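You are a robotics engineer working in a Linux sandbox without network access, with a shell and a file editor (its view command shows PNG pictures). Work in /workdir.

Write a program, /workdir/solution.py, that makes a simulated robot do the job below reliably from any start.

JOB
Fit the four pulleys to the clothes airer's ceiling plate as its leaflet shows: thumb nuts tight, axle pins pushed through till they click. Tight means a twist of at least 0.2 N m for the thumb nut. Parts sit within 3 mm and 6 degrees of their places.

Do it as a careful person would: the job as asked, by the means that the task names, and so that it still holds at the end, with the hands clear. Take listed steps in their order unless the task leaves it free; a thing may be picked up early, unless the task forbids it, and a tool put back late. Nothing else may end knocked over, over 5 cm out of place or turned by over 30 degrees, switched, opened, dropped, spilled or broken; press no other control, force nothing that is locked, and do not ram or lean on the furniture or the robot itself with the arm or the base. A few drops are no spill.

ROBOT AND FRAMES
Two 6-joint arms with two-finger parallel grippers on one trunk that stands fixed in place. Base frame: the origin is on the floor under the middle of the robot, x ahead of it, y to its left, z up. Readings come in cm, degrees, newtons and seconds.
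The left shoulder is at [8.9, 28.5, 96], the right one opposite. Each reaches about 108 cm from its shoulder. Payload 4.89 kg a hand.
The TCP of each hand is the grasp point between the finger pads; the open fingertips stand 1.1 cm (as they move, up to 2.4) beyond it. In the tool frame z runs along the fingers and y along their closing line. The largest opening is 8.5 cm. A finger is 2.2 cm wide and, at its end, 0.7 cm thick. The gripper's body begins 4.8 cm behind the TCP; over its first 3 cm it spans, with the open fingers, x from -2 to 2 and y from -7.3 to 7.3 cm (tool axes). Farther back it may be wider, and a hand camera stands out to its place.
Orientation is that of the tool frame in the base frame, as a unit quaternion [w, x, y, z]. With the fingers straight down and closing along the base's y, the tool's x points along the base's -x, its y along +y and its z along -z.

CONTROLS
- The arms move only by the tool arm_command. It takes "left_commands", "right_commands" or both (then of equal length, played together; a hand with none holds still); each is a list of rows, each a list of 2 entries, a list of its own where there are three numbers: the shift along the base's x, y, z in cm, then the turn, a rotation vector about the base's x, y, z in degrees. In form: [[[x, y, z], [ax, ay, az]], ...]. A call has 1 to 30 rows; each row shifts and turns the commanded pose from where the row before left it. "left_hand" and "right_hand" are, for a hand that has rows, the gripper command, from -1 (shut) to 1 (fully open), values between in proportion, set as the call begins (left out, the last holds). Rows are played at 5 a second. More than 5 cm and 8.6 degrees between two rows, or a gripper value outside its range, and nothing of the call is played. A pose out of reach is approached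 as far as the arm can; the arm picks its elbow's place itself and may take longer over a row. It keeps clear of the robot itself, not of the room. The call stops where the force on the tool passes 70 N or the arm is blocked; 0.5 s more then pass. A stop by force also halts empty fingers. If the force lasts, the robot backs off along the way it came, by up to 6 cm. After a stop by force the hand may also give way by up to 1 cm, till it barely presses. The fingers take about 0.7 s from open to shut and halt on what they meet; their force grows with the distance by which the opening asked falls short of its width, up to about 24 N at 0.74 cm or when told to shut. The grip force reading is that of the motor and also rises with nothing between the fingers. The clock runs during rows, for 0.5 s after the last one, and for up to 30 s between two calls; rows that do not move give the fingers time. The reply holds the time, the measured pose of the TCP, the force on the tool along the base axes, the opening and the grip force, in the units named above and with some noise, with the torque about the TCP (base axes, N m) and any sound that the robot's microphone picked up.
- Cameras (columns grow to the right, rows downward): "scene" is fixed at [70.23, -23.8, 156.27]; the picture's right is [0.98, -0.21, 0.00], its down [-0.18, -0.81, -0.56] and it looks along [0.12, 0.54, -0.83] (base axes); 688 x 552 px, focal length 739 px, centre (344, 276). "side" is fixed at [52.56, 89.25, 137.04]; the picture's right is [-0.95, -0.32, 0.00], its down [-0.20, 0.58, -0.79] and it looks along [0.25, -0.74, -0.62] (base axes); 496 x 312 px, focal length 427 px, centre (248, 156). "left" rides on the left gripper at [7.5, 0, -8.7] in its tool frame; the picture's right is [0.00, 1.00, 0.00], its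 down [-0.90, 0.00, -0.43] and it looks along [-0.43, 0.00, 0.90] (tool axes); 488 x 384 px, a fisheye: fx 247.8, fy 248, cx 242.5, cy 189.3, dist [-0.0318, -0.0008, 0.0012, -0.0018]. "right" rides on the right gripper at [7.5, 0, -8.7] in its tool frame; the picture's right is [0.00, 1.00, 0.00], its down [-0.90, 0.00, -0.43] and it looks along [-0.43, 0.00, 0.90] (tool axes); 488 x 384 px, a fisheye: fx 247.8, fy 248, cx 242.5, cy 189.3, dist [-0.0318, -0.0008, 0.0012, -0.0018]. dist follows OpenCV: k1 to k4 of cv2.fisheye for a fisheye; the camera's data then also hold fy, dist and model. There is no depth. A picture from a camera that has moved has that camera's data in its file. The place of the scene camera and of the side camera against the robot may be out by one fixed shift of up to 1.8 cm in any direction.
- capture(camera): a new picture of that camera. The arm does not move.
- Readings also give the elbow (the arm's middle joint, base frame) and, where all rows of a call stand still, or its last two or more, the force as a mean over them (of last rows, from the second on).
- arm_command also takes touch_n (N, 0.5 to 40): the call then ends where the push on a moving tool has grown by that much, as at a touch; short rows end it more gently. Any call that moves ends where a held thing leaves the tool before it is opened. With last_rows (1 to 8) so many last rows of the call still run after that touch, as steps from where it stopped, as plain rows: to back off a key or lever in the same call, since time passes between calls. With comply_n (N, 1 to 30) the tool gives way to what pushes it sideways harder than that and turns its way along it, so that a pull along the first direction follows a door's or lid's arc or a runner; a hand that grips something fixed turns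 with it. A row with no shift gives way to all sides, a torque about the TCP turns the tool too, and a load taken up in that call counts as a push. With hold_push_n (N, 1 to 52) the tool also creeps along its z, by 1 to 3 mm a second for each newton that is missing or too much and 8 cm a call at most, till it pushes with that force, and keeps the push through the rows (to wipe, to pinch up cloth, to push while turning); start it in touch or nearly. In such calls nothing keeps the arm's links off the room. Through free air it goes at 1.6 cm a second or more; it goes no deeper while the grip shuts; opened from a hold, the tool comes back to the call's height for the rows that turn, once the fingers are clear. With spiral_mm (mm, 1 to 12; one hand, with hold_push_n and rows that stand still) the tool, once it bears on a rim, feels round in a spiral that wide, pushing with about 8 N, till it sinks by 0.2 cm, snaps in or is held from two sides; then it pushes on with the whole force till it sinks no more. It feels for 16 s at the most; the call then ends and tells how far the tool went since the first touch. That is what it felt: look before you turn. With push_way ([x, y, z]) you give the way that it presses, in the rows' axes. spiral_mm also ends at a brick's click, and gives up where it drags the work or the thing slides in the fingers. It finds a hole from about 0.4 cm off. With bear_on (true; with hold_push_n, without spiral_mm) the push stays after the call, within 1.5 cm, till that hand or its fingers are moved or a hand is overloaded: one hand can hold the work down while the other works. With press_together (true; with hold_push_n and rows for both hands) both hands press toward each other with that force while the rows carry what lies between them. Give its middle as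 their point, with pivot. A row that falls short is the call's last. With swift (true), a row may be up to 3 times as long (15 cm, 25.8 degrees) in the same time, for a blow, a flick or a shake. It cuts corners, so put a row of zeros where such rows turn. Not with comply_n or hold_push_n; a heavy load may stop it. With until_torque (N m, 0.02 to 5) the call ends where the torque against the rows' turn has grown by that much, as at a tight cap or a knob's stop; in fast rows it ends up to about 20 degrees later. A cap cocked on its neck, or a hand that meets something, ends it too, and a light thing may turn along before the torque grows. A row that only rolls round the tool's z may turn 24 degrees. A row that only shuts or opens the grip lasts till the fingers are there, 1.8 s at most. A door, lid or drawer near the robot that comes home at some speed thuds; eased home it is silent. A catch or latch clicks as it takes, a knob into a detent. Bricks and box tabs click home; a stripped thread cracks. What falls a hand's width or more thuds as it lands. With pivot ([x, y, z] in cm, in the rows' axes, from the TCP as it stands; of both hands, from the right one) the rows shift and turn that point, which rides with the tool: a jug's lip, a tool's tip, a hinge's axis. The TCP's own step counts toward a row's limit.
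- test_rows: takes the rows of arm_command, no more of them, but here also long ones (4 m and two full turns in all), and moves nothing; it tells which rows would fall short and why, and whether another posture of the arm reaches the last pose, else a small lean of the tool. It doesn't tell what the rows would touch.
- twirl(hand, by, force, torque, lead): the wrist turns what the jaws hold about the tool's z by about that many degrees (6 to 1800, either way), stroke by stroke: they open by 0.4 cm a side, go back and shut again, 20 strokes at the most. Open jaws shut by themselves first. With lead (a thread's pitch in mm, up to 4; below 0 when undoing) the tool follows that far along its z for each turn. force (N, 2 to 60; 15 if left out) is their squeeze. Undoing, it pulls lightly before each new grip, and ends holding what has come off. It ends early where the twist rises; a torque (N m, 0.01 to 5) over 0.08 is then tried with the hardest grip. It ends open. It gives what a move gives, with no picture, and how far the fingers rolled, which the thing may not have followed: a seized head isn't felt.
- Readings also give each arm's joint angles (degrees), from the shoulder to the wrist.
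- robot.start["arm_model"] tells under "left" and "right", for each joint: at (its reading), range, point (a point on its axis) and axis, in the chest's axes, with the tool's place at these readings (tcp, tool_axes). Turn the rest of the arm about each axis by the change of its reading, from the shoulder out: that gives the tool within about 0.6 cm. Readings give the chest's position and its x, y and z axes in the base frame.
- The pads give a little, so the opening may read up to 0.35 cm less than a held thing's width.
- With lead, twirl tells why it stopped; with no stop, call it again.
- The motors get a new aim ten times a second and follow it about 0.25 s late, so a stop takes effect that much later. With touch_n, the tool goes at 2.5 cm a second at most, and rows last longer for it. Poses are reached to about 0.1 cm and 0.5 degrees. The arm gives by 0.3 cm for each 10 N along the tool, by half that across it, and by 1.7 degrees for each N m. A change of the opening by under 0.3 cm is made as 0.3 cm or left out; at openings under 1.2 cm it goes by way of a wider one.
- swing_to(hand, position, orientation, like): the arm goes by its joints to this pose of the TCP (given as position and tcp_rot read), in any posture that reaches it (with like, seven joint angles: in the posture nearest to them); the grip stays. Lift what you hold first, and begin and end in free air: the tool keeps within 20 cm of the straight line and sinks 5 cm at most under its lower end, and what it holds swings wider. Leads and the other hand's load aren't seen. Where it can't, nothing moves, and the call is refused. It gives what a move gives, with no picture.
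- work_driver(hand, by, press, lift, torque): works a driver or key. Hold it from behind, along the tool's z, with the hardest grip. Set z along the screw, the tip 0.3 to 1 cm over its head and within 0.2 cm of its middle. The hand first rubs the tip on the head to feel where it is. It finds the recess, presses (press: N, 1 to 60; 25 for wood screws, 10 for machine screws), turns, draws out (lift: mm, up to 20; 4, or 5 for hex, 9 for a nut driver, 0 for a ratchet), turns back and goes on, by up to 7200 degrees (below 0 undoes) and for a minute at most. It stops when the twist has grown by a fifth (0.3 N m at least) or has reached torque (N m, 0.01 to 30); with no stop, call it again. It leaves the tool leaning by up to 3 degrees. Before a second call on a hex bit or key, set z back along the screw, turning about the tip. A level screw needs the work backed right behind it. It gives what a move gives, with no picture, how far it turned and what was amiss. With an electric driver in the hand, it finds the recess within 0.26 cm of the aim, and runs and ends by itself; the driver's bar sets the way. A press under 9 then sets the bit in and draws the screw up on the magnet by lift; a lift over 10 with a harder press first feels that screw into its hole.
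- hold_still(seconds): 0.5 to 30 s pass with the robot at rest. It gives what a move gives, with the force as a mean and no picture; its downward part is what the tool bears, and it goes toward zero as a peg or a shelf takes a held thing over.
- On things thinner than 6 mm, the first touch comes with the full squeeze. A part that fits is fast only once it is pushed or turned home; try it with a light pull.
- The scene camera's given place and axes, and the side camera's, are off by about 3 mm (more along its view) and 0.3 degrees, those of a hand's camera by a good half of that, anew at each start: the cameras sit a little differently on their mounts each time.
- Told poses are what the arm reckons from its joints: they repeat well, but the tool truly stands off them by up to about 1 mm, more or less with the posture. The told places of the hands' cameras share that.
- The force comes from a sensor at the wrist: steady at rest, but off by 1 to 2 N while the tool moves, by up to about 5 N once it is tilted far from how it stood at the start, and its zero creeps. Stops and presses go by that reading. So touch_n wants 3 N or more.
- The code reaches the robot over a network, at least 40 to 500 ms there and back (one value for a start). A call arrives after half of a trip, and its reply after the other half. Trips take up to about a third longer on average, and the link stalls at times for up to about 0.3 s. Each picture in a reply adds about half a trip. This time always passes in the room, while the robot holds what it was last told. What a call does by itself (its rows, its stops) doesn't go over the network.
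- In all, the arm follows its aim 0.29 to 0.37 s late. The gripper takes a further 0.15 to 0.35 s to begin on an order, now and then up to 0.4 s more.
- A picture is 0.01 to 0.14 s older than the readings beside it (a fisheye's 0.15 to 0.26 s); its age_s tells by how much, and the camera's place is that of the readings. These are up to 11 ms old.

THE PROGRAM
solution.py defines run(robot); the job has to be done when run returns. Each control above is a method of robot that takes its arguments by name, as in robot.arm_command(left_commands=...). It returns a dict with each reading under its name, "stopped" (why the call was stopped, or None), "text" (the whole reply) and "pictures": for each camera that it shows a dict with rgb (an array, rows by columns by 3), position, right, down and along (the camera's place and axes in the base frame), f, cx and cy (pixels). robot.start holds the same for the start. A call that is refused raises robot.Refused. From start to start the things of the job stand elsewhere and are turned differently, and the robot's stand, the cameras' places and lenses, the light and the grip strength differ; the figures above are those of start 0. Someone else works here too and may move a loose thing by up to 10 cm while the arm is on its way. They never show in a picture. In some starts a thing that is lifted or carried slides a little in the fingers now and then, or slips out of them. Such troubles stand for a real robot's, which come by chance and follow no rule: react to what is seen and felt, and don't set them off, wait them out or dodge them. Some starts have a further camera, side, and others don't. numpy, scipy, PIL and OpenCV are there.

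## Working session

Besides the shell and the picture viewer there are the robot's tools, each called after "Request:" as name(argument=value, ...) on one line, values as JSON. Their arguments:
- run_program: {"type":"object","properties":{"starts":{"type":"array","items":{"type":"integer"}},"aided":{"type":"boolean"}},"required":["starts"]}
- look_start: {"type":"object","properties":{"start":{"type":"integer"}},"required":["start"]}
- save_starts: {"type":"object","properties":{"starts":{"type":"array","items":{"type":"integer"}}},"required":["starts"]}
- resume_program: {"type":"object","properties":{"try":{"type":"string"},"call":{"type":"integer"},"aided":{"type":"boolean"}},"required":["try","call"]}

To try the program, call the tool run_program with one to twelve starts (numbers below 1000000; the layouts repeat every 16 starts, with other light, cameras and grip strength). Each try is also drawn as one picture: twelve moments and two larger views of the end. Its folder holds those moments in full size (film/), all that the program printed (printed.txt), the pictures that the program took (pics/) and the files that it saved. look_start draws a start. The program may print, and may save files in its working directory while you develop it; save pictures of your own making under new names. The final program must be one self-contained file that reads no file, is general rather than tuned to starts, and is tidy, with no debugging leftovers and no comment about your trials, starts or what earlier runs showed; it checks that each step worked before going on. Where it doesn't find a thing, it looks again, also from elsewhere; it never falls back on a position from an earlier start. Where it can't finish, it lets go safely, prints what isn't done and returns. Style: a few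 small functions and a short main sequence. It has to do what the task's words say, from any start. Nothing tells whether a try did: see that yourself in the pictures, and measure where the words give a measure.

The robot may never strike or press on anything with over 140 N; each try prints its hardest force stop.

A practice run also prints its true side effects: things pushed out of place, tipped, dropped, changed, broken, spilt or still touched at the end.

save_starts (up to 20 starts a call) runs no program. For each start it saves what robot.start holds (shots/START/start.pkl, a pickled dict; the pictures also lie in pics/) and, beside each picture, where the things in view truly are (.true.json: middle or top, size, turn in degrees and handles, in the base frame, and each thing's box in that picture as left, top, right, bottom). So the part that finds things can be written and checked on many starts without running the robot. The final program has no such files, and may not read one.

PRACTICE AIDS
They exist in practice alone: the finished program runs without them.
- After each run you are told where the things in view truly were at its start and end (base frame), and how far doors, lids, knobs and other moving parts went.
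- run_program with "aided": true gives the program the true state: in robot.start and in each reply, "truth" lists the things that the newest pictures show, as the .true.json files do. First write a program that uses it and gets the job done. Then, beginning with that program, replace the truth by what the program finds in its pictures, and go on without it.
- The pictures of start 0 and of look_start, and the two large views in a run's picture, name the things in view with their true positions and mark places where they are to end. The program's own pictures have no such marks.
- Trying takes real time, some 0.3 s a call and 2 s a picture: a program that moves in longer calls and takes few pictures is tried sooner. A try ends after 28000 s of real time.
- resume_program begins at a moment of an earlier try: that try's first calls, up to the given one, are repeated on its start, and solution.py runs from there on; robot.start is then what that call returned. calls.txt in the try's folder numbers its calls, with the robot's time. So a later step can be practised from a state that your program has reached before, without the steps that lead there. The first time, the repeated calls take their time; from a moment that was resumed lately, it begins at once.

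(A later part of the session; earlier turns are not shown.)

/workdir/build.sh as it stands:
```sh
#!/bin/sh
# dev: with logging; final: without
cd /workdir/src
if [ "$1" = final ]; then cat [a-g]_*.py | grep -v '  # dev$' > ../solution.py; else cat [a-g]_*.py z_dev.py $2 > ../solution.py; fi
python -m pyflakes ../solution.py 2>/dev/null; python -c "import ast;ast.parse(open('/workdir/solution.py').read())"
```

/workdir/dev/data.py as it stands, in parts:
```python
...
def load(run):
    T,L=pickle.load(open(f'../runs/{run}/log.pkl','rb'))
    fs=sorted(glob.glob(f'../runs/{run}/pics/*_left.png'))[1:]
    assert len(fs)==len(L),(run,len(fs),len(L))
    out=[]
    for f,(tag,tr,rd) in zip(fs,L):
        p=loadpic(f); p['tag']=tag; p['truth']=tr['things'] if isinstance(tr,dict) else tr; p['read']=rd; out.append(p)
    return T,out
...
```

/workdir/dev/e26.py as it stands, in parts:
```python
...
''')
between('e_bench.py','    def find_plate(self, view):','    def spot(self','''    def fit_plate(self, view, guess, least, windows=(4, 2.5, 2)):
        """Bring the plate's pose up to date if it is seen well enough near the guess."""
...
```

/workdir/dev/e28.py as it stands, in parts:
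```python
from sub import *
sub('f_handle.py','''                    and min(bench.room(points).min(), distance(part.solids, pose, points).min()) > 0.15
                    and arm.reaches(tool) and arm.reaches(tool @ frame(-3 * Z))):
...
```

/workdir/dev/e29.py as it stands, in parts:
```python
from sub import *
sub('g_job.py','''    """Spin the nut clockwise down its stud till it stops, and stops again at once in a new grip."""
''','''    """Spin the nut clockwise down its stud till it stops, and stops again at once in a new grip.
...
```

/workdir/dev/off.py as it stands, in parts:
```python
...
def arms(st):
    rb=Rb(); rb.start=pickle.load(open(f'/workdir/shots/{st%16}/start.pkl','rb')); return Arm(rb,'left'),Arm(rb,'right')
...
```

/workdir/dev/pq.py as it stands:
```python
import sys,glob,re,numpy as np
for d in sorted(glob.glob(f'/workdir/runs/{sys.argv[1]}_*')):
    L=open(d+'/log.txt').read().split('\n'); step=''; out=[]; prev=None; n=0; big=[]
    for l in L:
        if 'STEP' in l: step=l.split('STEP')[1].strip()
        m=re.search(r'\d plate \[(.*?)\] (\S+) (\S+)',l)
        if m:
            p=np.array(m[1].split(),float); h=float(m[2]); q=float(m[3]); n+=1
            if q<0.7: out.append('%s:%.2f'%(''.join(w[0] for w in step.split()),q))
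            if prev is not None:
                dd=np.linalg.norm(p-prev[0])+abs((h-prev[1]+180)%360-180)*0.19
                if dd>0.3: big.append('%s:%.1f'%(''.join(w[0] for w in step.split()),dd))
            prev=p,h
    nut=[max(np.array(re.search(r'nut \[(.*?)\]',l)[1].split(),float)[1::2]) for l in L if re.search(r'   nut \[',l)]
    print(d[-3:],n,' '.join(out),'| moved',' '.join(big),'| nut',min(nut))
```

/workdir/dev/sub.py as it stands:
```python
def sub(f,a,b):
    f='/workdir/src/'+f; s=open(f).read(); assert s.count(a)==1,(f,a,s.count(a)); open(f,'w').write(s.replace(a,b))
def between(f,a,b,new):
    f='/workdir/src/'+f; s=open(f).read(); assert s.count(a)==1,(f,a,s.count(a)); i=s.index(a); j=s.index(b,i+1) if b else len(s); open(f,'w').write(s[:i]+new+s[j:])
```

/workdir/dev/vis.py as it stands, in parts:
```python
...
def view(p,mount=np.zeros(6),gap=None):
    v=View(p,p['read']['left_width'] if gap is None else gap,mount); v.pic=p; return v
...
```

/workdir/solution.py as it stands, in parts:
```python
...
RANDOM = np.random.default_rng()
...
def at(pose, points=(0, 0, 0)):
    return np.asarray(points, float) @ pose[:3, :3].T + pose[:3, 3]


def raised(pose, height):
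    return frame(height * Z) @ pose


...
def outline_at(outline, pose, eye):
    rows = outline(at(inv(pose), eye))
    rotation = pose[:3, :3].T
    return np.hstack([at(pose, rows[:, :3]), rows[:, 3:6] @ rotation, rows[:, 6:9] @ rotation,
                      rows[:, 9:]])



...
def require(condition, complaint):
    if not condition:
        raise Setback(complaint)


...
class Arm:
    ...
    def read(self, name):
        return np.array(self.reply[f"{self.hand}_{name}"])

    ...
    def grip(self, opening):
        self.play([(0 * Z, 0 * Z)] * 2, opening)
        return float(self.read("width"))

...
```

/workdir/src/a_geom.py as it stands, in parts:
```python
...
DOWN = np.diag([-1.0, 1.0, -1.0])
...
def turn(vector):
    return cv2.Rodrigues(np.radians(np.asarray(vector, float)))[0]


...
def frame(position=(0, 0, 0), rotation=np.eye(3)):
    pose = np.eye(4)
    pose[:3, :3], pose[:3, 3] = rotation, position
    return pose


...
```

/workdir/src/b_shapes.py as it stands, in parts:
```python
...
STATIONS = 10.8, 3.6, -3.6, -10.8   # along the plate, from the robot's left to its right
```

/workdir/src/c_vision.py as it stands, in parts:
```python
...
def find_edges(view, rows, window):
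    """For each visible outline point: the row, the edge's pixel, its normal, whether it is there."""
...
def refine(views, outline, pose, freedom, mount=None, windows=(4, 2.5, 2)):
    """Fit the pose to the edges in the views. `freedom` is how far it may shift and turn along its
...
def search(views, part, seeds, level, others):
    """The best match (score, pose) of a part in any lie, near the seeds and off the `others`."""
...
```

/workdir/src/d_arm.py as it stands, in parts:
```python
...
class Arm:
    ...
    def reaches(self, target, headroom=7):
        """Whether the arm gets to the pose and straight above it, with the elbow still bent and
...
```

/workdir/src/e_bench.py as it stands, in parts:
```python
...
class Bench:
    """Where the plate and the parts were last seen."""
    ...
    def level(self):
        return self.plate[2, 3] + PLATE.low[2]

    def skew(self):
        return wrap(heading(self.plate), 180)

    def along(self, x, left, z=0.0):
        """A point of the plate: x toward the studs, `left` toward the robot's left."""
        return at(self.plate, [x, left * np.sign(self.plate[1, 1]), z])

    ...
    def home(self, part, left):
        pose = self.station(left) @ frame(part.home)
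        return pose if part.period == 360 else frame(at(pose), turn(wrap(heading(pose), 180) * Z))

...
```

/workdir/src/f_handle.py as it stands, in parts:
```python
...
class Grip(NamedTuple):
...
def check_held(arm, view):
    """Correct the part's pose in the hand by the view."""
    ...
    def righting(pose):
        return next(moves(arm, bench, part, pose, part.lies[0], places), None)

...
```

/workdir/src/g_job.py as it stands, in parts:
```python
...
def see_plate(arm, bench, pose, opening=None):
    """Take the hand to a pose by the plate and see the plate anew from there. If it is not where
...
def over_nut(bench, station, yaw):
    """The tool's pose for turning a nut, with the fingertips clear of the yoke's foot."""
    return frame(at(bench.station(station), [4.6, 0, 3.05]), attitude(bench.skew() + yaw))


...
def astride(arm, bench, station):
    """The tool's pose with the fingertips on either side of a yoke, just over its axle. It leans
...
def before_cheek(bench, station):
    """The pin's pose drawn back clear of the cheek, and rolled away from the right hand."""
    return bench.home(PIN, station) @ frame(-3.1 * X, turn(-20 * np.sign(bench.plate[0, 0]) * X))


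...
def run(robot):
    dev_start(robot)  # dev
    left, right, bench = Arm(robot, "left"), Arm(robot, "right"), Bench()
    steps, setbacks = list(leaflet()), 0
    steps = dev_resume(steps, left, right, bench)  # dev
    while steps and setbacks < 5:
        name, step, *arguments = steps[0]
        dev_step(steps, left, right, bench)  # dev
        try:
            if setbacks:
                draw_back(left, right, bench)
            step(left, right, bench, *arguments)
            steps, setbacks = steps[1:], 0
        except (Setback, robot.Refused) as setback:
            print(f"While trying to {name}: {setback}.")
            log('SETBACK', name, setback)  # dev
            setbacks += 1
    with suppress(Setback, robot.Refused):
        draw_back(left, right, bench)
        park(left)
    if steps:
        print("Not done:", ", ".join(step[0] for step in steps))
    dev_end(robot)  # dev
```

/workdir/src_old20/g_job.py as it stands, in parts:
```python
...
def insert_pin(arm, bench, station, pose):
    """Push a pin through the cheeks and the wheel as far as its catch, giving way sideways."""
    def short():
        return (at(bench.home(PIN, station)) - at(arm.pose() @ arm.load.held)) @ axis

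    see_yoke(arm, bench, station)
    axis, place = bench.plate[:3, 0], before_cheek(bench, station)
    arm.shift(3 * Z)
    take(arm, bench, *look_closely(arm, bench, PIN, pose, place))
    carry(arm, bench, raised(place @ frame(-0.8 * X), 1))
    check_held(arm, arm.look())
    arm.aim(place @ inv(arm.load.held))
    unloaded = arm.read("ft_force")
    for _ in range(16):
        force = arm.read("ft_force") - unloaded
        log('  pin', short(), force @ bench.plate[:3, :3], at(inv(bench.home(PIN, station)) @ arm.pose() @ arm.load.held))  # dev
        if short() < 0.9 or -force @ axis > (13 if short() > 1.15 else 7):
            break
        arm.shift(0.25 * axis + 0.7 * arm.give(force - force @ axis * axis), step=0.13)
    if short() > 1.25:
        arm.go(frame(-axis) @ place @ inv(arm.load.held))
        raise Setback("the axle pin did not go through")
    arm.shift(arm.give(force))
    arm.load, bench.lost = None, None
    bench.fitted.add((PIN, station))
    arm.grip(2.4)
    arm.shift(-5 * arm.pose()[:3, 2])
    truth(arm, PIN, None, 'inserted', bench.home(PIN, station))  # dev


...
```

```bash
cd /workdir; python dev/sum.py 027 | sed 's/np.float64//g'; python dev/pq.py 027 2>&1 | tail -12; for s in 438 441 443 446 447; do echo $s; grep -B4 -A8 "SETBACK" runs/027_start$s/log.txt | cut -c1-150; done
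```

```text
438 plate min 0.76 placed [(0.83), (0.87), (0.95)] held [(0.92), (0.65), (0.83), (0.68)] grip 29.6 w [3.16, 3.16, 3.16, 3.16] snaps 4 [] pin [16, 12, 16, 15] lower [3, 1, 1, 3, 1, 3, 3, 3, 7, 1, 1, 1]
     .30T-19 .30T-28 .30T-28 .30F-30 .28T-5
439 plate min 0.78 placed [(0.76), (0.87), (0.91)] held [(0.83), (0.65), (0.73), (0.69)] grip 39.8 w [3.16, 3.16, 3.16, 3.16] snaps 4 [] pin [13, 14, 15, 14] lower [3, 1, 7, 7, 3, 3, 5, 4, 1, 1, 1, 4]
     .30T-15 .30F-30 .28T-7 .30T-29 .30T-30
440 plate min 0.71 placed [(0.87), (0.87), (0.86)] held [(0.91), (0.65), (0.69), (0.53)] grip 31.6 w [3.17, 3.17, 3.17, 3.17] snaps 4 [] pin [14, 14, 13, 14] lower [1, 1, 1, 1, 3, 3, 1, 1, 1, 2, 1, 1]
     .30T-19 .30T-19 .30T-18 .30T-25
441 plate min 0.76 placed [(0.83), (0.84), (0.91)] held [(0.91), (0.67), (0.77), (0.62)] grip 28.7 w [3.16, 3.16, 3.16, 3.16] snaps 4 [] pin [13, 13, 22, 13] lower [1, 1, 1, 1, 1, 3, 4, 1, 1, 3, 4, 1]
     .30F-30 .28T-8 .30F-30 .28T-7 .30F-30 .28T-12 .30T-25
442 plate min 0.80 placed [(0.79), (1.0), (0.86)] held [(0.93), (0.61), (0.72), (0.43)] grip 34.0 w [3.15, 3.15, 3.15, 3.15] snaps 4 [] pin [14, 14, 13, 13] lower [1, 1, 3, 1, 3, 1, 3, 5, 1, 1, 1, 1]
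     .30T-20 .30F-30 .28T-5 .30T-11 .30T-17
443 plate min 0.72 placed [(0.88), (0.94), (0.86)] held [(0.91), (0.7), (0.93), (0.44)] grip 36.9 w [3.15, 3.15, 3.15, 3.15] snaps 4 [] pin [14, 14, 16, 13] lower [1, 1, 8, 1, 1, 5, 1, 1, 1, 1, 1, 1]
     .30T-16 .30F-30 .28T-6 .30F-35 .28T-10 .30F-30 .28T-5
444 plate min 0.72 placed [(0.62), (0.91), (0.86)] held [(0.93), (0.64), (0.63), (0.47)] grip 32.9 w [3.17, 3.17, 3.17, 3.17] snaps 4 [] pin [12, 14, 15, 15] lower [1, 1, 1, 1, 3, 4, 1, 3, 1, 1, 1, 1]
     .30T-30 .30T-29 .30F-30 .28T-8 .30T-21
445 plate min 0.73 placed [(0.52), (0.87), (0.86)] held [(0.91), (0.7), (0.67), (0.68)] grip 27.0 w [3.16, 3.16, 3.16, 3.16] snaps 4 [] pin [15, 13, 14, 13] lower [1, 1, 1, 1, 1, 1, 3, 5, 1, 1, 1, 1]
     .30F-37 .28F-30 .25T-27 .30F-41 .28F-34 .25T-21 .30F-40 .28T-20 .30F-30 .28F-40 .25T-18
446 plate min 0.77 placed [(0.76), (0.93), (0.86)] held [(0.91), (0.74), (0.77), (0.44)] grip 44.6 w [3.12, 3.12, 3.12, 3.12] snaps 4 [] pin [22, 13, 22, 14] lower [1, 1, 1, 1, 1, 4, 1, 1, 1, 1, 1, 1]
     .30T-23 .30T-19 .30T-27 .30T-19
447 plate min 0.78 placed [(0.6), (0.83), (0.95)] held [(0.98), (0.67), (0.73), (0.71)] grip 35.4 w [3.16, 3.16, 3.16, 3.16] snaps 4 [] pin [13, 13, 14, 13] lower [1, 1, 1, 1, 1, 3, 3, 1, 1, 1, 1, 1]
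     .30T-13 .30T-22 .30T-14 .30T-18
450 plate min 0.58 placed [(0.84), (0.89), (0.95)] held [(0.91), (0.67), (0.72), (0.59)] grip 42.8 w [3.17, 3.12, 3.17, 3.12] snaps 4 [] pin [14, 15, 13, 14] lower [1, 1, 1, 9, 1, 1, 1, 4, 1, 1, 1, 1]
     .30T-30 .30F-30 .28T-5 .30T-18 .30F-34 .28T-10
453 plate min 0.64 placed [(0.53), (0.89), (0.86)] held [(0.34), (0.52), (0.65), (0.75)] grip 40.6 w [3.16, 3.16, 3.16, 3.64] snaps 4 [] pin [14, 14, 12, 14] lower [1, 1, 1, 1, 1, 1, 1, 1, 1, 17, 1, 1]
     .30T-15 .30T-28 .30F-32 .28T-7 .30T-7
438 47  | moved  | nut 0.8
439 47  | moved  | nut 0.8
440 47  | moved  | nut 0.73
441 47  | moved  | nut 0.67
442 47  | moved  | nut 0.8
443 47  | moved  | nut 0.8
444 47  | moved fap2:0.4 | nut 0.8
445 47  | moved  | nut 0.77
446 47  | moved  | nut 0.77
447 47  | moved fap2:0.4 | nut 0.83
450 49 sy4:0.63 sy4:0.58 | moved  | nut 0.8
453 50 sy4:0.64 | moved fap3:0.4 | nut 0.8
438
   91.0 #  53   spot yoke [90.44 23.89 72.09] 0.01 1.72
   91.0 #  53   spot yoke [89.59 15.14 72.09] -6.43 1.50
   96.3 #  55 take yoke [90.44 23.89 75.79] 0.01 [ 0. -0.  0.] [ 0.01  0.04 -0.01] [-0.1  0.4  0. ]
   98.0 #  56   width 0.00 3.00
   98.0 #  56 SETBACK set yoke 3 the fingers missed the yoke
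   98.0 #  56 STEP set yoke 3
  110.2 #  64 search yoke [92.92 23.89 73.79] 8 3 1.01 [91.1  31.24 73.77] [ 0.01 -0.    1.  ]
  129.7 #  70 search yoke [91.1  31.24 73.77] 2.50 3 0.90 [91.12 31.21 73.75] [ 0.01 -0.    1.  ]
  138.4 #  72   spot yoke [88.95 32.48 72.09] -30.39 1.83
  144.2 #  75 take yoke [88.95 32.48 75.79] -30.39 [ 0. -0.  0.] [-0.04 -0.01  0.07] [-0.1  0.   0.2]
  146.4 #  76   width 2.99 3.00
  147.7 #  77 carry 0 1 1 1 0 0 0 0
  150.2 #  79 plate [81.25 28.4  72.49] -4.38 0.92
441
   49.4 #  19   spot yoke [89.37 28.6  72.04] -28.44 1.82
   49.4 #  19   spot yoke [89.71 35.08 72.04] 8.89 1.79
   58.8 #  23 take yoke [89.71 35.08 75.74] 8.89 [ 0. -0.  0.] [-0.06  0.02  0.01] [-0.3  0.3 -0.4]
   61.1 #  24   width 0.00 3.00
   61.1 #  24 SETBACK set yoke 1 the fingers missed the yoke
   61.1 #  24 STEP set yoke 1
   76.2 #  32 search yoke [92.16 35.46 73.74] 8 3 0.97 [86.02 39.   73.82] [ 0.02 -0.02  1.  ]
   98.0 #  38 search yoke [86.02 39.   73.82] 2.50 3 0.89 [85.97 38.97 73.79] [ 0.   -0.02  1.  ]
  107.3 #  40   spot yoke [83.56 39.32 72.04] -8.41 1.75
  113.7 #  42 take yoke [83.56 39.32 75.74] -8.41 [ 0. -0.  0.] [-0.03 -0.03 -0.08] [-0.6  0.7 -0.1]
  115.6 #  43   width 3.00 3.00
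  117.4 #  44 carry 0 0 0 0 0 0 0 0
  120.2 #  46 plate [75.46 23.59 72.44] 10.44 1.00
443
  117.2 #  75 STEP set yoke 4
  119.3 #  77   spot yoke [86.23 42.26 71.99] 20.05 1.75
  124.5 #  79 take yoke [86.23 42.26 75.69] 20.05 [ 0. -0.  0.] [-0.02 -0.07 -0.04] [-0.4  0.2  0.4]
  126.2 #  80   width 0.00 3.00
  126.2 #  80 SETBACK set yoke 4 the fingers missed the yoke
  126.2 #  80 STEP set yoke 4
  138.1 #  88 search yoke [88.56 43.11 73.69] 8 3 0.91 [85.67 47.37 73.69] [0. 0. 1.]
  157.1 #  94 search yoke [85.67 47.37 73.69] 2.50 3 0.91 [85.67 47.38 73.68] [-0.01 -0.02  1.  ]
  166.0 #  96   spot yoke [83.45 48.43 71.99] -26.34 1.82
  172.7 # 100 take yoke [83.45 48.43 75.69] -26.34 [ 0. -0.  0.] [0.03 0.02 0.07] [-0.3  0.2  0.7]
  174.4 # 101   width 3.00 3.00
  175.7 # 102 carry 0 0 0 0 0 0 0 0 0 0 0 2 2 2 2 2 2 0
  180.2 # 104 plate [77.28 27.33 72.39] 1.81 0.72
446
   63.7 #  33 STEP set yoke 2
   65.7 #  35   spot yoke [85.25 26.74 72.05] 0.33 1.73
   71.8 #  38 take yoke [85.25 26.74 75.75] 0.33 [ 0. -0.  0.] [-0.03 -0.01  0.06] [ 0.  -0.7 -0.2]
   73.3 #  39   width 0.00 3.00
   73.3 #  39 SETBACK set yoke 2 the fingers missed the yoke
   73.3 #  39 STEP set yoke 2
   85.5 #  47 search yoke [87.72 26.75 73.75] 8 3 0.68 [95.   29.36 73.68] [ 0.01 -0.    1.  ]
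  105.5 #  53 search yoke [95.   29.36 73.68] 2.50 3 0.76 [94.9  29.39 73.81] [ 0.01 -0.01  1.  ]
  113.8 #  55   spot yoke [85.48 18.73 72.05] -0.27 1.74
  119.0 #  57 take yoke [85.48 18.73 75.75] -0.27 [ 0. -0.  0.] [ 0.01  0.   -0.07] [-0.4 -0.9  0. ]
  120.6 #  58   width 3.00 3.00
  122.0 #  59 carry 0 0 0 0 0 0 0 0
  124.4 #  61 plate [77.89 23.06 72.45] -0.07 0.96
447
   73.0 #  32 STEP set yoke 2
   75.9 #  34   spot yoke [82.84 19.32 72.01] -13.40 1.61
   84.9 #  38 take yoke [82.84 19.32 75.71] -13.40 [ 0. -0.  0.] [-0.   -0.1  -0.02] [-0.1  0.1  0.5]
   87.1 #  39   width 0.00 3.00
   87.1 #  39 SETBACK set yoke 2 the fingers missed the yoke
   87.1 #  39 STEP set yoke 2
  101.3 #  47 search yoke [85.25 18.75 73.71] 8 3 0.96 [84.14 14.07 73.8 ] [ 0.01 -0.04  1.  ]
  122.8 #  53 search yoke [84.14 14.07 73.8 ] 2.50 3 0.86 [84.21 14.01 73.73] [ 0.01 -0.04  1.  ]
  131.8 #  55   spot yoke [82.15 12.6  72.01] 34.33 1.83
  131.8 #  55   spot yoke [88.16 24.98 72.01] 12.51 1.68
  140.9 #  59 take yoke [88.16 24.98 75.71] 12.51 [ 0. -0.  0.] [-0.01 -0.1  -0.03] [0.7 0.  0.7]
  143.4 #  60   width 3.00 3.00
  145.0 #  61 carry 0 0 0 0 0 0 0 0 0
```

View /workdir/runs/027_start453/film.png

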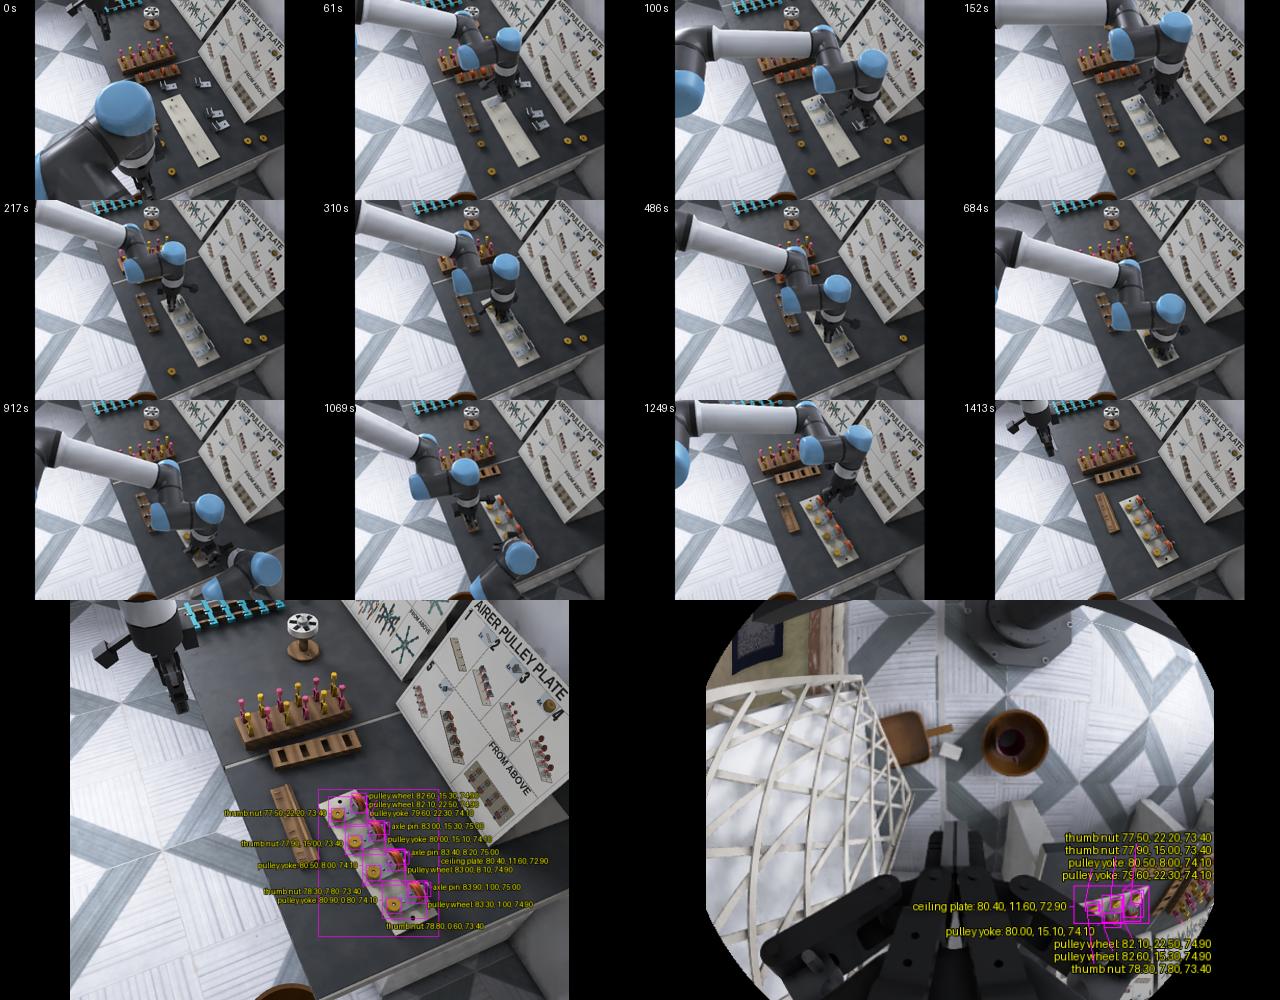

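```bash
cd /workdir; ./build.sh final; wc -l solution.py; grep -n "log(\|truth\|dev\b\|DEV\|open(" solution.py; awk 'length>110' solution.py | wc -l; awk 'length>105' solution.py; python -m pyflakes solution.py; sed -n '/steps of the leaflet/,$p' solution.py
```

```text
1411 solution.py
2
            rows, pixels, normals, found = find_edges(view, outline_at(outline, placed, view.eye), window)
            if merit > part.merits[0] and all(norm(at(pose, part.middle) - place) > 2.4 for place in taken):
        score, pose = search(views, part, seeds, bench.level(), others) if views and len(seeds) else (0, 0)
    require((at(grip.tool) - at(arm.pose())) @ fingers < 0.3, f"the fingers met something beside the {part.name}")
    return next((move for move in others if righting(move[1])), others and others[RANDOM.integers(len(others))])
    fits = [refine([view], nut_outline, raised(top, -depth), [0.05, 0.05, 0.15, 0, 0, 0], windows=(2.5, 2))
        force, short = arm.read("ft_force") - unloaded, (at(home) - at(arm.pose() @ arm.load.held)) @ axis
# ---------------------------------------------------------------- the steps of the leaflet

THREAD = 1800   # a nut takes somewhat more than this turn to go down its stud


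def see_plate(arm, bench, pose, opening=None):
    """Take the hand to a pose by the plate and see the plate anew from there. If it is not where
    it was, find it from higher up and follow it. Gives the view."""
    offset = inv(bench.plate) @ pose
    for least in (0.7, 0.5, 0.5):
        if arm.load:
            carry(arm, bench, bench.plate @ offset @ arm.load.held)
        else:
            arm.go(bench.plate @ offset, opening)
        if bench.fit_plate(view := arm.look(), bench.plate, least):
            return view
        arm.shift(8 * Z)
        arm.go(frame(at(bench.plate) + [2, 0, 20], attitude(bench.skew())))
        view, yaws = arm.look(), heading(bench.plate) + np.arange(-60, 60, 2)
        guess = scan(view, plate_outline, at(bench.plate), 14, yaws, 0.3)[0][1]
        require(bench.fit_plate(view, guess, 0.55, (6, 3, 2)), "the plate is not to be seen")
    raise Setback("the plate does not stay in its place")


def put_on(left, right, bench, part, station):
    """Put a yoke, a nut or a wheel in its place from above."""
    goal = bench.home(part, station)
    approach, slack = {YOKE: (1.9, 0.25), NUT: (1.1, 0.25), WHEEL: (3.0, 0.6)}[part]
    take(left, bench, *look_closely(left, bench, part, supply(left, right, bench, part, goal), goal))
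    above = raised(bench.home(part, station) @ inv(left.load.held), approach + 1.2)
    check_held(left, see_plate(left, bench, above))
    target = bench.home(part, station) @ inv(left.load.held)
    shifts = asides(Z, turn(RANDOM.uniform(0, 360) * Z) @ X)[:4]
    require(any(lower(left, frame(shift) @ target, approach) < slack for shift in shifts),
            f"the {part.name} did not go down into its place")
    bench.lost = at(bench.home(part, station), part.middle)
    let_go(left, left.load.opening())
    view = see_plate(left, bench, left.pose())
    seen, quality = refine([view], part.outline, bench.home(part, station), [0.3, 0.3, 0, 0, 0, 2])
    require(quality > 0.35, f"the {part.name} is not in its place")
    bench.fitted.add((part, station))
    bench.lost = None


def require_fitted(bench, part, station, there):
    if not there:
        bench.fitted.remove((part, station))
        bench.lost = at(bench.home(part, station), part.middle)
        raise Setback(f"the {part.name} is missing from its place")


def over_nut(bench, station, yaw):
    """The tool's pose for turning a nut, with the fingertips clear of the yoke's foot."""
    return frame(at(bench.station(station), [4.6, 0, 3.05]), attitude(bench.skew() + yaw))


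def see_nut(arm, bench, station, yaw):
    return see_plate(arm, bench, raised(over_nut(bench, station, yaw), 5), 3.7)


def nut_depth(arm, bench, station):
    """How far a nut is seen to have gone down its stud; 0 if it is not seen there."""
    view, top = see_nut(arm, bench, station, -75), bench.home(NUT, station)
    fits = [refine([view], nut_outline, raised(top, -depth), [0.05, 0.05, 0.15, 0, 0, 0], windows=(2.5, 2))
            for depth in (0.6, 0.3, 0)]
    pose, quality = max(fits, key=lambda fit: fit[1])
    return top[2, 3] - pose[2, 3] if quality > 0.4 else 0


def pinch_nut(arm, bench, station):
    """Grip the nut. Gives the shift after which the hand no longer drags the plate sideways."""
    unloaded = arm.read("ft_force")
    require_fitted(bench, NUT, station, arm.grip(0) > 1.5)
    return arm.give((arm.read("ft_force") - unloaded) * [1, 1, 0])


def reach_down(arm, pose, opening):
    arm.aim(raised(pose, 2), opening)
    arm.shift(-2 * Z, step=0.5, touch_n=6)
    require(arm.pose()[2, 3] - pose[2, 3] < 0.3, "the fingers met something on their way down")


def roll(arm, angle, per_row, shift=0 * Z, opening=None, **options):
    """Roll the wrist. A new opening gets three rows to itself first."""
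    count = int(abs(angle) / per_row) + 1
    rows = [(0 * Z, 0 * Z)] * (3 * (opening is not None)) + [(shift / count, angle / count * Z)] * count
    return arm.play(rows, opening, **options)


def run_down(arm, bench, station):
    """Spin the nut clockwise down its stud till it stops, and stops again at once in a new grip.
    Tells how far it was turned."""
    def wrist():
        return arm.read("joint angles")[-1]

    see_nut(arm, bench, station, 0)
    pose = raised(over_nut(bench, station, 0), 0.15)
    roll(arm, 72 - wrist(), 23)
    reach_down(arm, frame(at(pose), arm.pose()[:3, :3]), 3.7)
    roll(arm, 90, 23, pinch_nut(arm, bench, station), 3.7)
    turned, free = 0, True
    for _ in range(16):
        start, was_free = wrist(), free
        sink = -(0.1 + 0.05 * (turned == 0)) * Z
        free = roll(arm, -start - 162, 23 if turned < THREAD and free else 10,
                    pinch_nut(arm, bench, station) + sink, until_torque=0.1)
        stroke = start - wrist()
        turned += stroke
        if not free and not was_free and stroke < 45:
            let_go(arm, 3.7)
            return turned
        roll(arm, 162 - wrist(), 23, -sink if free else (pose[2, 3] - arm.pose()[2, 3]) * Z, 3.7)
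    raise Setback("the thumb nut does not run down")


def screw_on(left, right, bench, station):
    if (NUT, station) not in bench.fitted:
        put_on(left, right, bench, NUT, station)
    least = 0.1 if run_down(left, bench, station) > THREAD else 0.25
    require(nut_depth(left, bench, station) > least, "the thumb nut has stuck high on its stud")


def hold_plate(watcher, arm, bench, post):
    """Press the plate down with the shut fingers, leaning away from the other hand."""
    if arm.post == post:
        return
    park(arm)
    see_plate(watcher, bench, raised(over_nut(bench, STATIONS[0], -30), 8))
    (x, left, bearing), poses = post, []
    for yaw, pitch in ((bearing, 30), (bearing, 35), (bearing - 20, 35), (bearing - 35, 35)):
        rotation = turn((bench.skew() + yaw) * Z) @ turn(-pitch * Y) @ DOWN
        poses.append(frame(bench.along(x, left) - rotation @ [1.1, 0, 2.37], rotation))
    pose = next((pose for pose in poses if arm.reaches(pose)), poses[-1])
    arm.go(raised(pose, 7), 0)
    arm.aim(raised(pose, 0.8))
    unloaded = arm.read("ft_force")
    arm.shift(-1.3 * Z, step=0.25, touch_n=5)
    require(abs(arm.pose()[2, 3] - pose[2, 3]) < 0.4, "the right hand did not come down on the plate")
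    for push in (20, 40, 40, 40):
        arm.shift(arm.give(arm.read("ft_force") - unloaded - push * Z), step=0.25)
    arm.post = post


def tighten(left, right, bench, station):
    """Twist the nut well past tight, or just tight if the fingers slip on it before that."""
    hold_plate(left, right, bench, (-3.3, -14.9, 90))
    see_nut(left, bench, station, -75)
    for twist in (0.3, 0.28, 0.25, 0.23, 0.21):
        reach_down(left, over_nut(bench, station, -75), 3.7)
        left.shift(pinch_nut(left, bench, station))
        tight = left.twist(30, twist)
        let_go(left, 3.7)
        if tight:
            return
    raise Setback("the thumb nut does not get tight")


def astride(arm, bench, station):
    """The tool's pose with the fingertips on either side of a yoke, just over its axle. It leans
    about the axle if the arm's reach calls for that."""
    side = np.sign(bench.plate[0, 0])
    rotation = turn(-8 * Y) @ turn(-90 * side * Z) @ DOWN
    upright = frame([0.4, 0, 0.39] - 2.2 * rotation[:, 2], rotation)
    poses = [spun(bench.home(PIN, station), -lean * side * X) @ upright for lean in (0, 10, 20)]
    return next((pose for pose in poses if arm.reaches(pose, 5)), poses[-1])


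def see_yoke(arm, bench, station):
    see_plate(arm, bench, raised(astride(arm, bench, station), 5), 5.7)


def before_cheek(bench, station):
    """The pin's pose drawn back clear of the cheek, and rolled away from the right hand."""
    return bench.home(PIN, station) @ frame(-3.1 * X, turn(-20 * np.sign(bench.plate[0, 0]) * X))


def push_pin(arm, start, home):
    """Push the pin toward its catch, too gently to drag the plate. Tells whether it got there."""
    arm.aim(start @ inv(arm.load.held))
    axis, unloaded, stalls = home[:3, 0], arm.read("ft_force"), 0
    for _ in range(24):
        force, short = arm.read("ft_force") - unloaded, (at(home) - at(arm.pose() @ arm.load.held)) @ axis
        push = -force @ axis
        stalls = stalls + 1 if push > 6 else 0
        if short < 0.9 or stalls >= (1 if short < 1.15 else 3):
            break
        arm.shift(arm.give((8.5 - push) * axis + 0.7 * (force + push * axis)), step=0.13)
    arm.shift(arm.give(force))
    return short < 1.25


def insert_pin(arm, bench, station, pose):
    """Put a pin through the cheeks and the wheel as far as its catch."""
    see_yoke(arm, bench, station)
    home, place, arm.heard_click = bench.home(PIN, station), before_cheek(bench, station), False
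    arm.shift(3 * Z)
    take(arm, bench, *look_closely(arm, bench, PIN, pose, place))
    carry(arm, bench, raised(place @ frame(-0.8 * X), 1))
    check_held(arm, arm.look())
    if not any(push_pin(arm, frame(aside) @ place, home) for aside in asides(home[:3, 0], Z)):
        arm.go(place @ frame(-X) @ inv(arm.load.held))
        raise Setback("the axle pin did not go through")
    arm.load, bench.lost = None, None
    bench.fitted.add((PIN, station))
    arm.grip(2.4)
    arm.shift(-5 * arm.pose()[:3, 2])


def click_pin(arm, bench, station):
    """Squeeze the pin home between one finger on its head and one on the far cheek. That finger
    may end on the pin's tip instead; then the click has to tell."""
    see_yoke(arm, bench, station)
    reach_down(arm, astride(arm, bench, station), 5.7)
    for advance, opening in ((0.15, 4.5), (0.25, 4.0), (0.15, 0), (0.05, 0)):
        arm.play([(advance / 2 * bench.plate[:3, 0], 0 * Z)] * 2 + [(0 * Z, 0 * Z)], opening)
    width = arm.read("width")
    let_go(arm, 5.2)
    require_fitted(bench, PIN, station, width > 2.7)
    require(width < (3.75 if arm.heard_click else 3.5), "the axle pin did not click home")


def fit_pin(left, right, bench, station):
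    post = (3.5, -7.2, 65) if station > 0 else (3.3, -14.9, 90)
    if (PIN, station) not in bench.fitted:
        pose = supply(left, right, bench, PIN, before_cheek(bench, station))
        hold_plate(left, right, bench, post)
        insert_pin(left, bench, station, pose)
    hold_plate(left, right, bench, post)
    click_pin(left, bench, station)


# ---------------------------------------------------------------- main sequence

def draw_back(left, right, bench):
    """Put back what the hands hold, or note where it fell, and take them clear."""
    for arm in (left, right):
        try:
            if arm.load:
                bench.lost = at(arm.pose() @ arm.load.held, arm.load.part.middle)
                if not arm.slipped():
                    set_down(arm, bench, arm.load.tool @ arm.load.held)
        except Setback:
            bench.lost = at(arm.pose(), FINGER * Z)
        if arm.pose()[2, 3] < BENCH[2] + 16 and not arm.post:
            let_go(arm, max(arm.read("width"), arm.load.width if arm.load else 0) + 1.2)
        arm.load = None
    park(right)


def leaflet():
    """The steps in their order: what each is called, its function and what that is told."""
    yield "find the plate and the parts", survey
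    for number, station in enumerate(STATIONS, 1):
        yield f"set yoke {number}", put_on, YOKE, station
    for number, station in enumerate(STATIONS, 1):
        yield f"screw thumb nut {number} on", screw_on, station
    for number, station in enumerate(STATIONS, 1):
        yield f"tighten thumb nut {number}", tighten, station
    yield "free the plate", draw_back
    for number, station in enumerate(STATIONS, 1):
        yield f"set wheel {number}", put_on, WHEEL, station
    for number, station in enumerate(STATIONS, 1):
        yield f"fit axle pin {number}", fit_pin, station


def run(robot):
    left, right, bench = Arm(robot, "left"), Arm(robot, "right"), Bench()
    steps, setbacks = list(leaflet()), 0
    while steps and setbacks < 5:
        name, step, *arguments = steps[0]
        try:
            if setbacks:
                draw_back(left, right, bench)
            step(left, right, bench, *arguments)
            steps, setbacks = steps[1:], 0
        except (Setback, robot.Refused) as setback:
            print(f"While trying to {name}: {setback}.")
            setbacks += 1
    with suppress(Setback, robot.Refused):
        draw_back(left, right, bench)
        park(left)
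    if steps:
        print("Not done:", ", ".join(step[0] for step in steps))
python3.13: No module named pyflakes
```

```bash
cd /workdir/dev; cat u4.py; cat > u7.py <<'E'
from off import *
L,R=arms(0)
for flip in (0,180):
  for x,y,yaw in product((69,77,84,86),(9,20,32),(-13,13)):
    b=Bench(); b.plate=frame((x,y,72.4),turn((yaw+flip)*Z)); bad=[]
    for i,s in enumerate(STATIONS):
        if not L.reaches(over_nut(b,s,0)): bad.append(f'nut{i}')
        if not L.reaches(over_nut(b,s,-75)): bad.append(f'tw{i}')
        if not L.reaches(astride(L,b,s),5): bad.append(f'ast{i}')
        tool=before_cheek(b,s)@frame((0,0,1.8),DOWN)
        if not L.reaches(tool) and not L.reaches(before_cheek(b,s)@frame((0,0,1.8),turn(180*Z)@DOWN)): bad.append(f'pin{i}')
    for post in ((-3.3,-14.9,90),(3.5,-7.2,65),(3.3,-14.9,90)):
        px,left,bearing=post; ok=False
        for yw, pitch in ((bearing, 30), (bearing, 35), (bearing - 20, 35), (bearing - 35, 35)):
            rotation = turn((b.skew() + yw) * Z) @ turn(-pitch * Y) @ DOWN
            ok|=R.reaches(frame(b.along(px, left) - rotation @ [1.1, 0, 2.37], rotation))
        if not ok: bad.append(f'post{px}')
    for offset, yw, pitch in (((0, -8, 7), 70, 0), ((0, 0, 7), 0, 22), ((0, 8, 7), -70, 0),((2, 0, 12), 0, 0),((2,0,20),0,0)):
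        if not L.reaches(frame((x,y,72.4),turn(yaw*Z)) @ frame(offset, turn(yw * Z) @ turn(-pitch * Y) @ DOWN),0): bad.append(f'cal{offset}')
    if bad: print(flip,x,y,yaw,bad)
E
python u7.py
```

```text
# righting plans for parts in all lies, at random places
from off import *
from multiprocessing import Pool
def one(a):
    st,k,li,seed=a; rng=np.random.default_rng(seed)
    L,R=arms(st); b=true_bench(st); part=PARTS[k]
    for p in PARTS[:k]:
        b.loose[p]=[]; b.fitted|={(p,s) for s in STATIONS}
    src=b.loose[part].pop(rng.integers(4)); station=STATIONS[rng.integers(4)]
    goal=before_cheek(b,station) if part is PIN else b.home(part,station)
    for _ in range(500):
        t=rng.uniform(); pt=at(src)*t+at(goal)*(1-t)+rng.normal(size=3)*5; pt[2]=72
        pose=part.resting(0*Z,turn(rng.uniform(0,360)*Z)@turn(part.lies[li])); pose[:3,3]+=pt
        if b.gaps(at(pose,part.hull)).min()>0.3: break
    out=[at(pose)[:2].round()]; t0=time.time(); b.lost=at(pose,part.middle)
    for n in range(5):
        b.settle(part,pose)
        if b.lost is None and plan_grip(L,b,part,b.loose[part][-1],goal): return (part.name,li,n,st,out,time.time()-t0)
        if b.lost is None: pose=b.loose[part].pop()
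        m=choose(L,R,b,part,pose,goal)
        if not m: return (part.name,li,-1,st,out,time.time()-t0)
        pose=m[1].copy(); pose[2,3]-=at(pose,part.hull)[:,2].min()-72; b.lost=at(pose,part.middle); out.append((at(pose)[:2].round().tolist(),pose[2,:3].round(1).tolist(),yaw_and_lean(m[1]@inv(m[0].held))[1][:2].round().tolist()))
    return (part.name,li,9,st,out,time.time()-t0)
def choose(L,R,b,part,pose,goal):
    places=list(islice(free_places(L,b,part,pose,goal),200))
    for arm in (L,R):
        m=plan_move(arm,b,part,pose,places)
        if m: return m
if len(sys.argv)>3: exec(open(sys.argv[3]).read())
if __name__=='__main__':
    N=int(sys.argv[2]); ks=[int(c) for c in sys.argv[1]]
    jobs=[(s%16,k,li,s*100+li) for k in ks for li in (eval(os.environ["LI"]) if "LI" in os.environ else range(1,len(PARTS[k].lies))) for s in range(N)]
    res={}
    with Pool(os.cpu_count()) as P:
        for r in P.imap(one,jobs):
            res.setdefault(r[:2],[]).append((r[2],round(r[5])))
            if r[2] in (-1,9) or "V" in os.environ: print(r[:4],*r[4][:3],flush=True)
    for k,v in res.items(): print(k,[x[0] for x in v],'max s',max(x[1] for x in v))
0 84 9 13 ['nut3', 'tw3']
0 84 32 13 ['post3.5', 'post3.3']
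0 86 9 13 ['nut3', 'tw3']
0 86 32 -13 ['post3.5']
0 86 32 13 ['post3.5', 'post3.3']
180 84 9 -13 ['ast3', 'pin3']
180 84 9 13 ['pin3']
180 84 32 13 ['post-3.3']
180 86 9 -13 ['ast0', 'pin0', 'ast1', 'pin1', 'ast2', 'pin2', 'ast3', 'pin3']
180 86 9 13 ['ast3', 'pin3']
180 86 20 -13 ['pin0']
180 86 32 -13 ['pin0']
180 86 32 13 ['post-3.3']
```

```bash
cd /workdir/dev; cat > e30.py <<'E'
from sub import *
sub('c_vision.py','''            rows, pixels, normals, found = find_edges(view, outline_at(outline, placed, view.eye), window)
''','''            rows = outline_at(outline, placed, view.eye)
            rows, pixels, normals, found = find_edges(view, rows, window)
''')
sub('e_bench.py','''            if merit > part.merits[0] and all(norm(at(pose, part.middle) - place) > 2.4 for place in taken):
                taken.append(at(pose, part.middle))
''','''            middle = at(pose, part.middle)
            if merit > part.merits[0] and all(norm(middle - place) > 2.4 for place in taken):
                taken.append(middle)
''')
sub('e_bench.py','''        score, pose = search(views, part, seeds, bench.level(), others) if views and len(seeds) else (0, 0)
''','''        if not views or not len(seeds):
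            return None
        score, pose = search(views, part, seeds, bench.level(), others)
''')
sub('f_handle.py','''    require((at(grip.tool) - at(arm.pose())) @ fingers < 0.3, f"the fingers met something beside the {part.name}")
''','''    require((at(grip.tool) - at(arm.pose())) @ fingers < 0.3,
            f"the fingers met something beside the {part.name}")
''')
sub('f_handle.py','''    return next((move for move in others if righting(move[1])), others and others[RANDOM.integers(len(others))])
''','''    any_other = others[RANDOM.integers(len(others))] if others else None
    return next((move for move in others if righting(move[1])), any_other)
''')
sub('g_job.py','''    fits = [refine([view], nut_outline, raised(top, -depth), [0.05, 0.05, 0.15, 0, 0, 0], windows=(2.5, 2))
            for depth in (0.6, 0.3, 0)]
''','''    fits = [refine([view], nut_outline, raised(top, -depth), [0.05, 0.05, 0.15, 0, 0, 0],
                   windows=(2.5, 2)) for depth in (0.6, 0.3, 0)]
''')
sub('g_job.py','''        force, short = arm.read("ft_force") - unloaded, (at(home) - at(arm.pose() @ arm.load.held)) @ axis
        push = -force @ axis
''','''        force = arm.read("ft_force") - unloaded
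        push, short = -force @ axis, (at(home) - at(arm.pose() @ arm.load.held)) @ axis
''')
sub('g_job.py','''        print("Not done:", ", ".join(step[0] for step in steps))
''','''        print("Not done:", ", ".join(step[0] for step in steps))
    else:
        print("All four pulleys are fitted, the nuts tight and the pins home.")
''')
sub('g_job.py','''    above = raised(bench.home(part, station) @ inv(left.load.held), approach + 1.2)
    check_held(left, see_plate(left, bench, above))
''','''    check_held(left, see_plate(left, bench, raised(goal @ inv(left.load.held), approach + 1.2)))
''')
E
python e30.py; cd ..; ./build.sh final; python - <<'E'
import re,ast,builtins
s=open('/workdir/solution.py').read()
print(max(map(len,s.split('\n'))), len(re.findall(r'\n{4,}',s)))
t=ast.parse(s)
names={n.id for n in ast.walk(t) if isinstance(n,ast.Name) and isinstance(n.ctx,ast.Load)}|{n.attr for n in ast.walk(t) if isinstance(n,ast.Attribute)}
defs=[n.name for n in ast.walk(t) if isinstance(n,(ast.FunctionDef,ast.ClassDef))]+[a.asname or a.name for n in ast.walk(t) if isinstance(n,(ast.Import,ast.ImportFrom)) for a in n.names]+[n.id for n in ast.walk(t) if isinstance(n,ast.Name) and isinstance(n.ctx,ast.Store)]
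print('unused',{d for d in defs if d not in names})
args={a.arg for n in ast.walk(t) if isinstance(n,ast.arguments) for a in n.args+([n.vararg] if n.vararg else [])+([n.kwarg] if n.kwarg else [])}
print('undefined',{n.id for n in ast.walk(t) if isinstance(n,ast.Name) and isinstance(n.ctx,ast.Load)}-set(defs)-args-set(dir(builtins)))
for f in ast.walk(t):
    if isinstance(f,ast.FunctionDef):
        st={n.id for n in ast.walk(f) if isinstance(n,ast.Name) and isinstance(n.ctx,ast.Store)}|{a.arg for a in f.args.args}
        ld={n.id for n in ast.walk(f) if isinstance(n,ast.Name) and isinstance(n.ctx,ast.Load)}
        if st-ld-{'_','self'}: print(f.name,st-ld-{'_','self'})
E
grep -n -B3 -A2 "^$" solution.py | head -0; grep -n "#" solution.py
```

```text
105 3
unused {'_', '__init__', 'run'}
undefined {'setback'}
plate_outline {'eye'}
scan {'score'}
put_on {'seen'}
24:# ---------------------------------------------------------------- geometry
65:# ---------------------------------------------------------------- outlines of the parts
66:# An outline has a row for each edge point: place, tangent, way to the brighter side, colour
67:# channel. It is given in the part's own frame, as seen from the point `eye` of that frame.
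167:# ---------------------------------------------------------------- bodies of the parts
216:    rings: list     # holes and bands that show on it: middle, axis, radius
217:    lies: list      # turns into the ways that it can rest; the first is as it is laid out
218:    height: float   # of its origin above the bench, as it is laid out
219:    period: int     # it looks the same again after this turn about the vertical; 0: after any
220:    merits: tuple   # that a match must have: of its outline when level, of its edges in any lie
221:    pinch: tuple    # the point between the finger pads
222:    spins: list     # turns of its frame after which the fingers can close along y
223:    home: tuple     # of its origin, in the frame of a fitted yoke
283:NUT_FACE = circle(0.7 * Z, Z, 0.75, 16)[:, :3]   # plain on top, where the underside has its hub
286:STUD = Solid((4.3, -0.3, 0), (4.9, 0.3, 1.5))   # in the frame of its yoke
287:STATIONS = 10.8, 3.6, -3.6, -10.8   # along the plate, from the robot's left to its right
289:# ---------------------------------------------------------------- vision
506:# ---------------------------------------------------------------- arms
508:FINGER = 2.3   # how far the fingertips stand beyond the TCP
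547:        self.load = None   # the Grip on the part that it holds
548:        self.post = None   # where it holds the plate down
669:# ---------------------------------------------------------------- the things on the bench
671:BENCH = np.array([80.0, 22.0, 72.0])   # rough middle of the area that is searched
686:        self.loose = {part: [] for part in PARTS}   # poses of those that lie ready to be taken
687:        self.laid_out = {}                          # their poses at the beginning
688:        self.fitted = set()                         # of (part, station)
689:        self.lost = None                            # near where a part lies that has to be found again
878:# ---------------------------------------------------------------- fetching and carrying
880:# How deep a part may lie between the fingertips, and how far off their middle.
887:    tool: np.ndarray   # the hand's pose as it takes the part
888:    held: np.ndarray   # the part's pose in the hand
1135:# ---------------------------------------------------------------- the steps of the leaflet
1137:THREAD = 1800   # a nut takes somewhat more than this turn to go down its stud
1365:# ---------------------------------------------------------------- main sequence
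```

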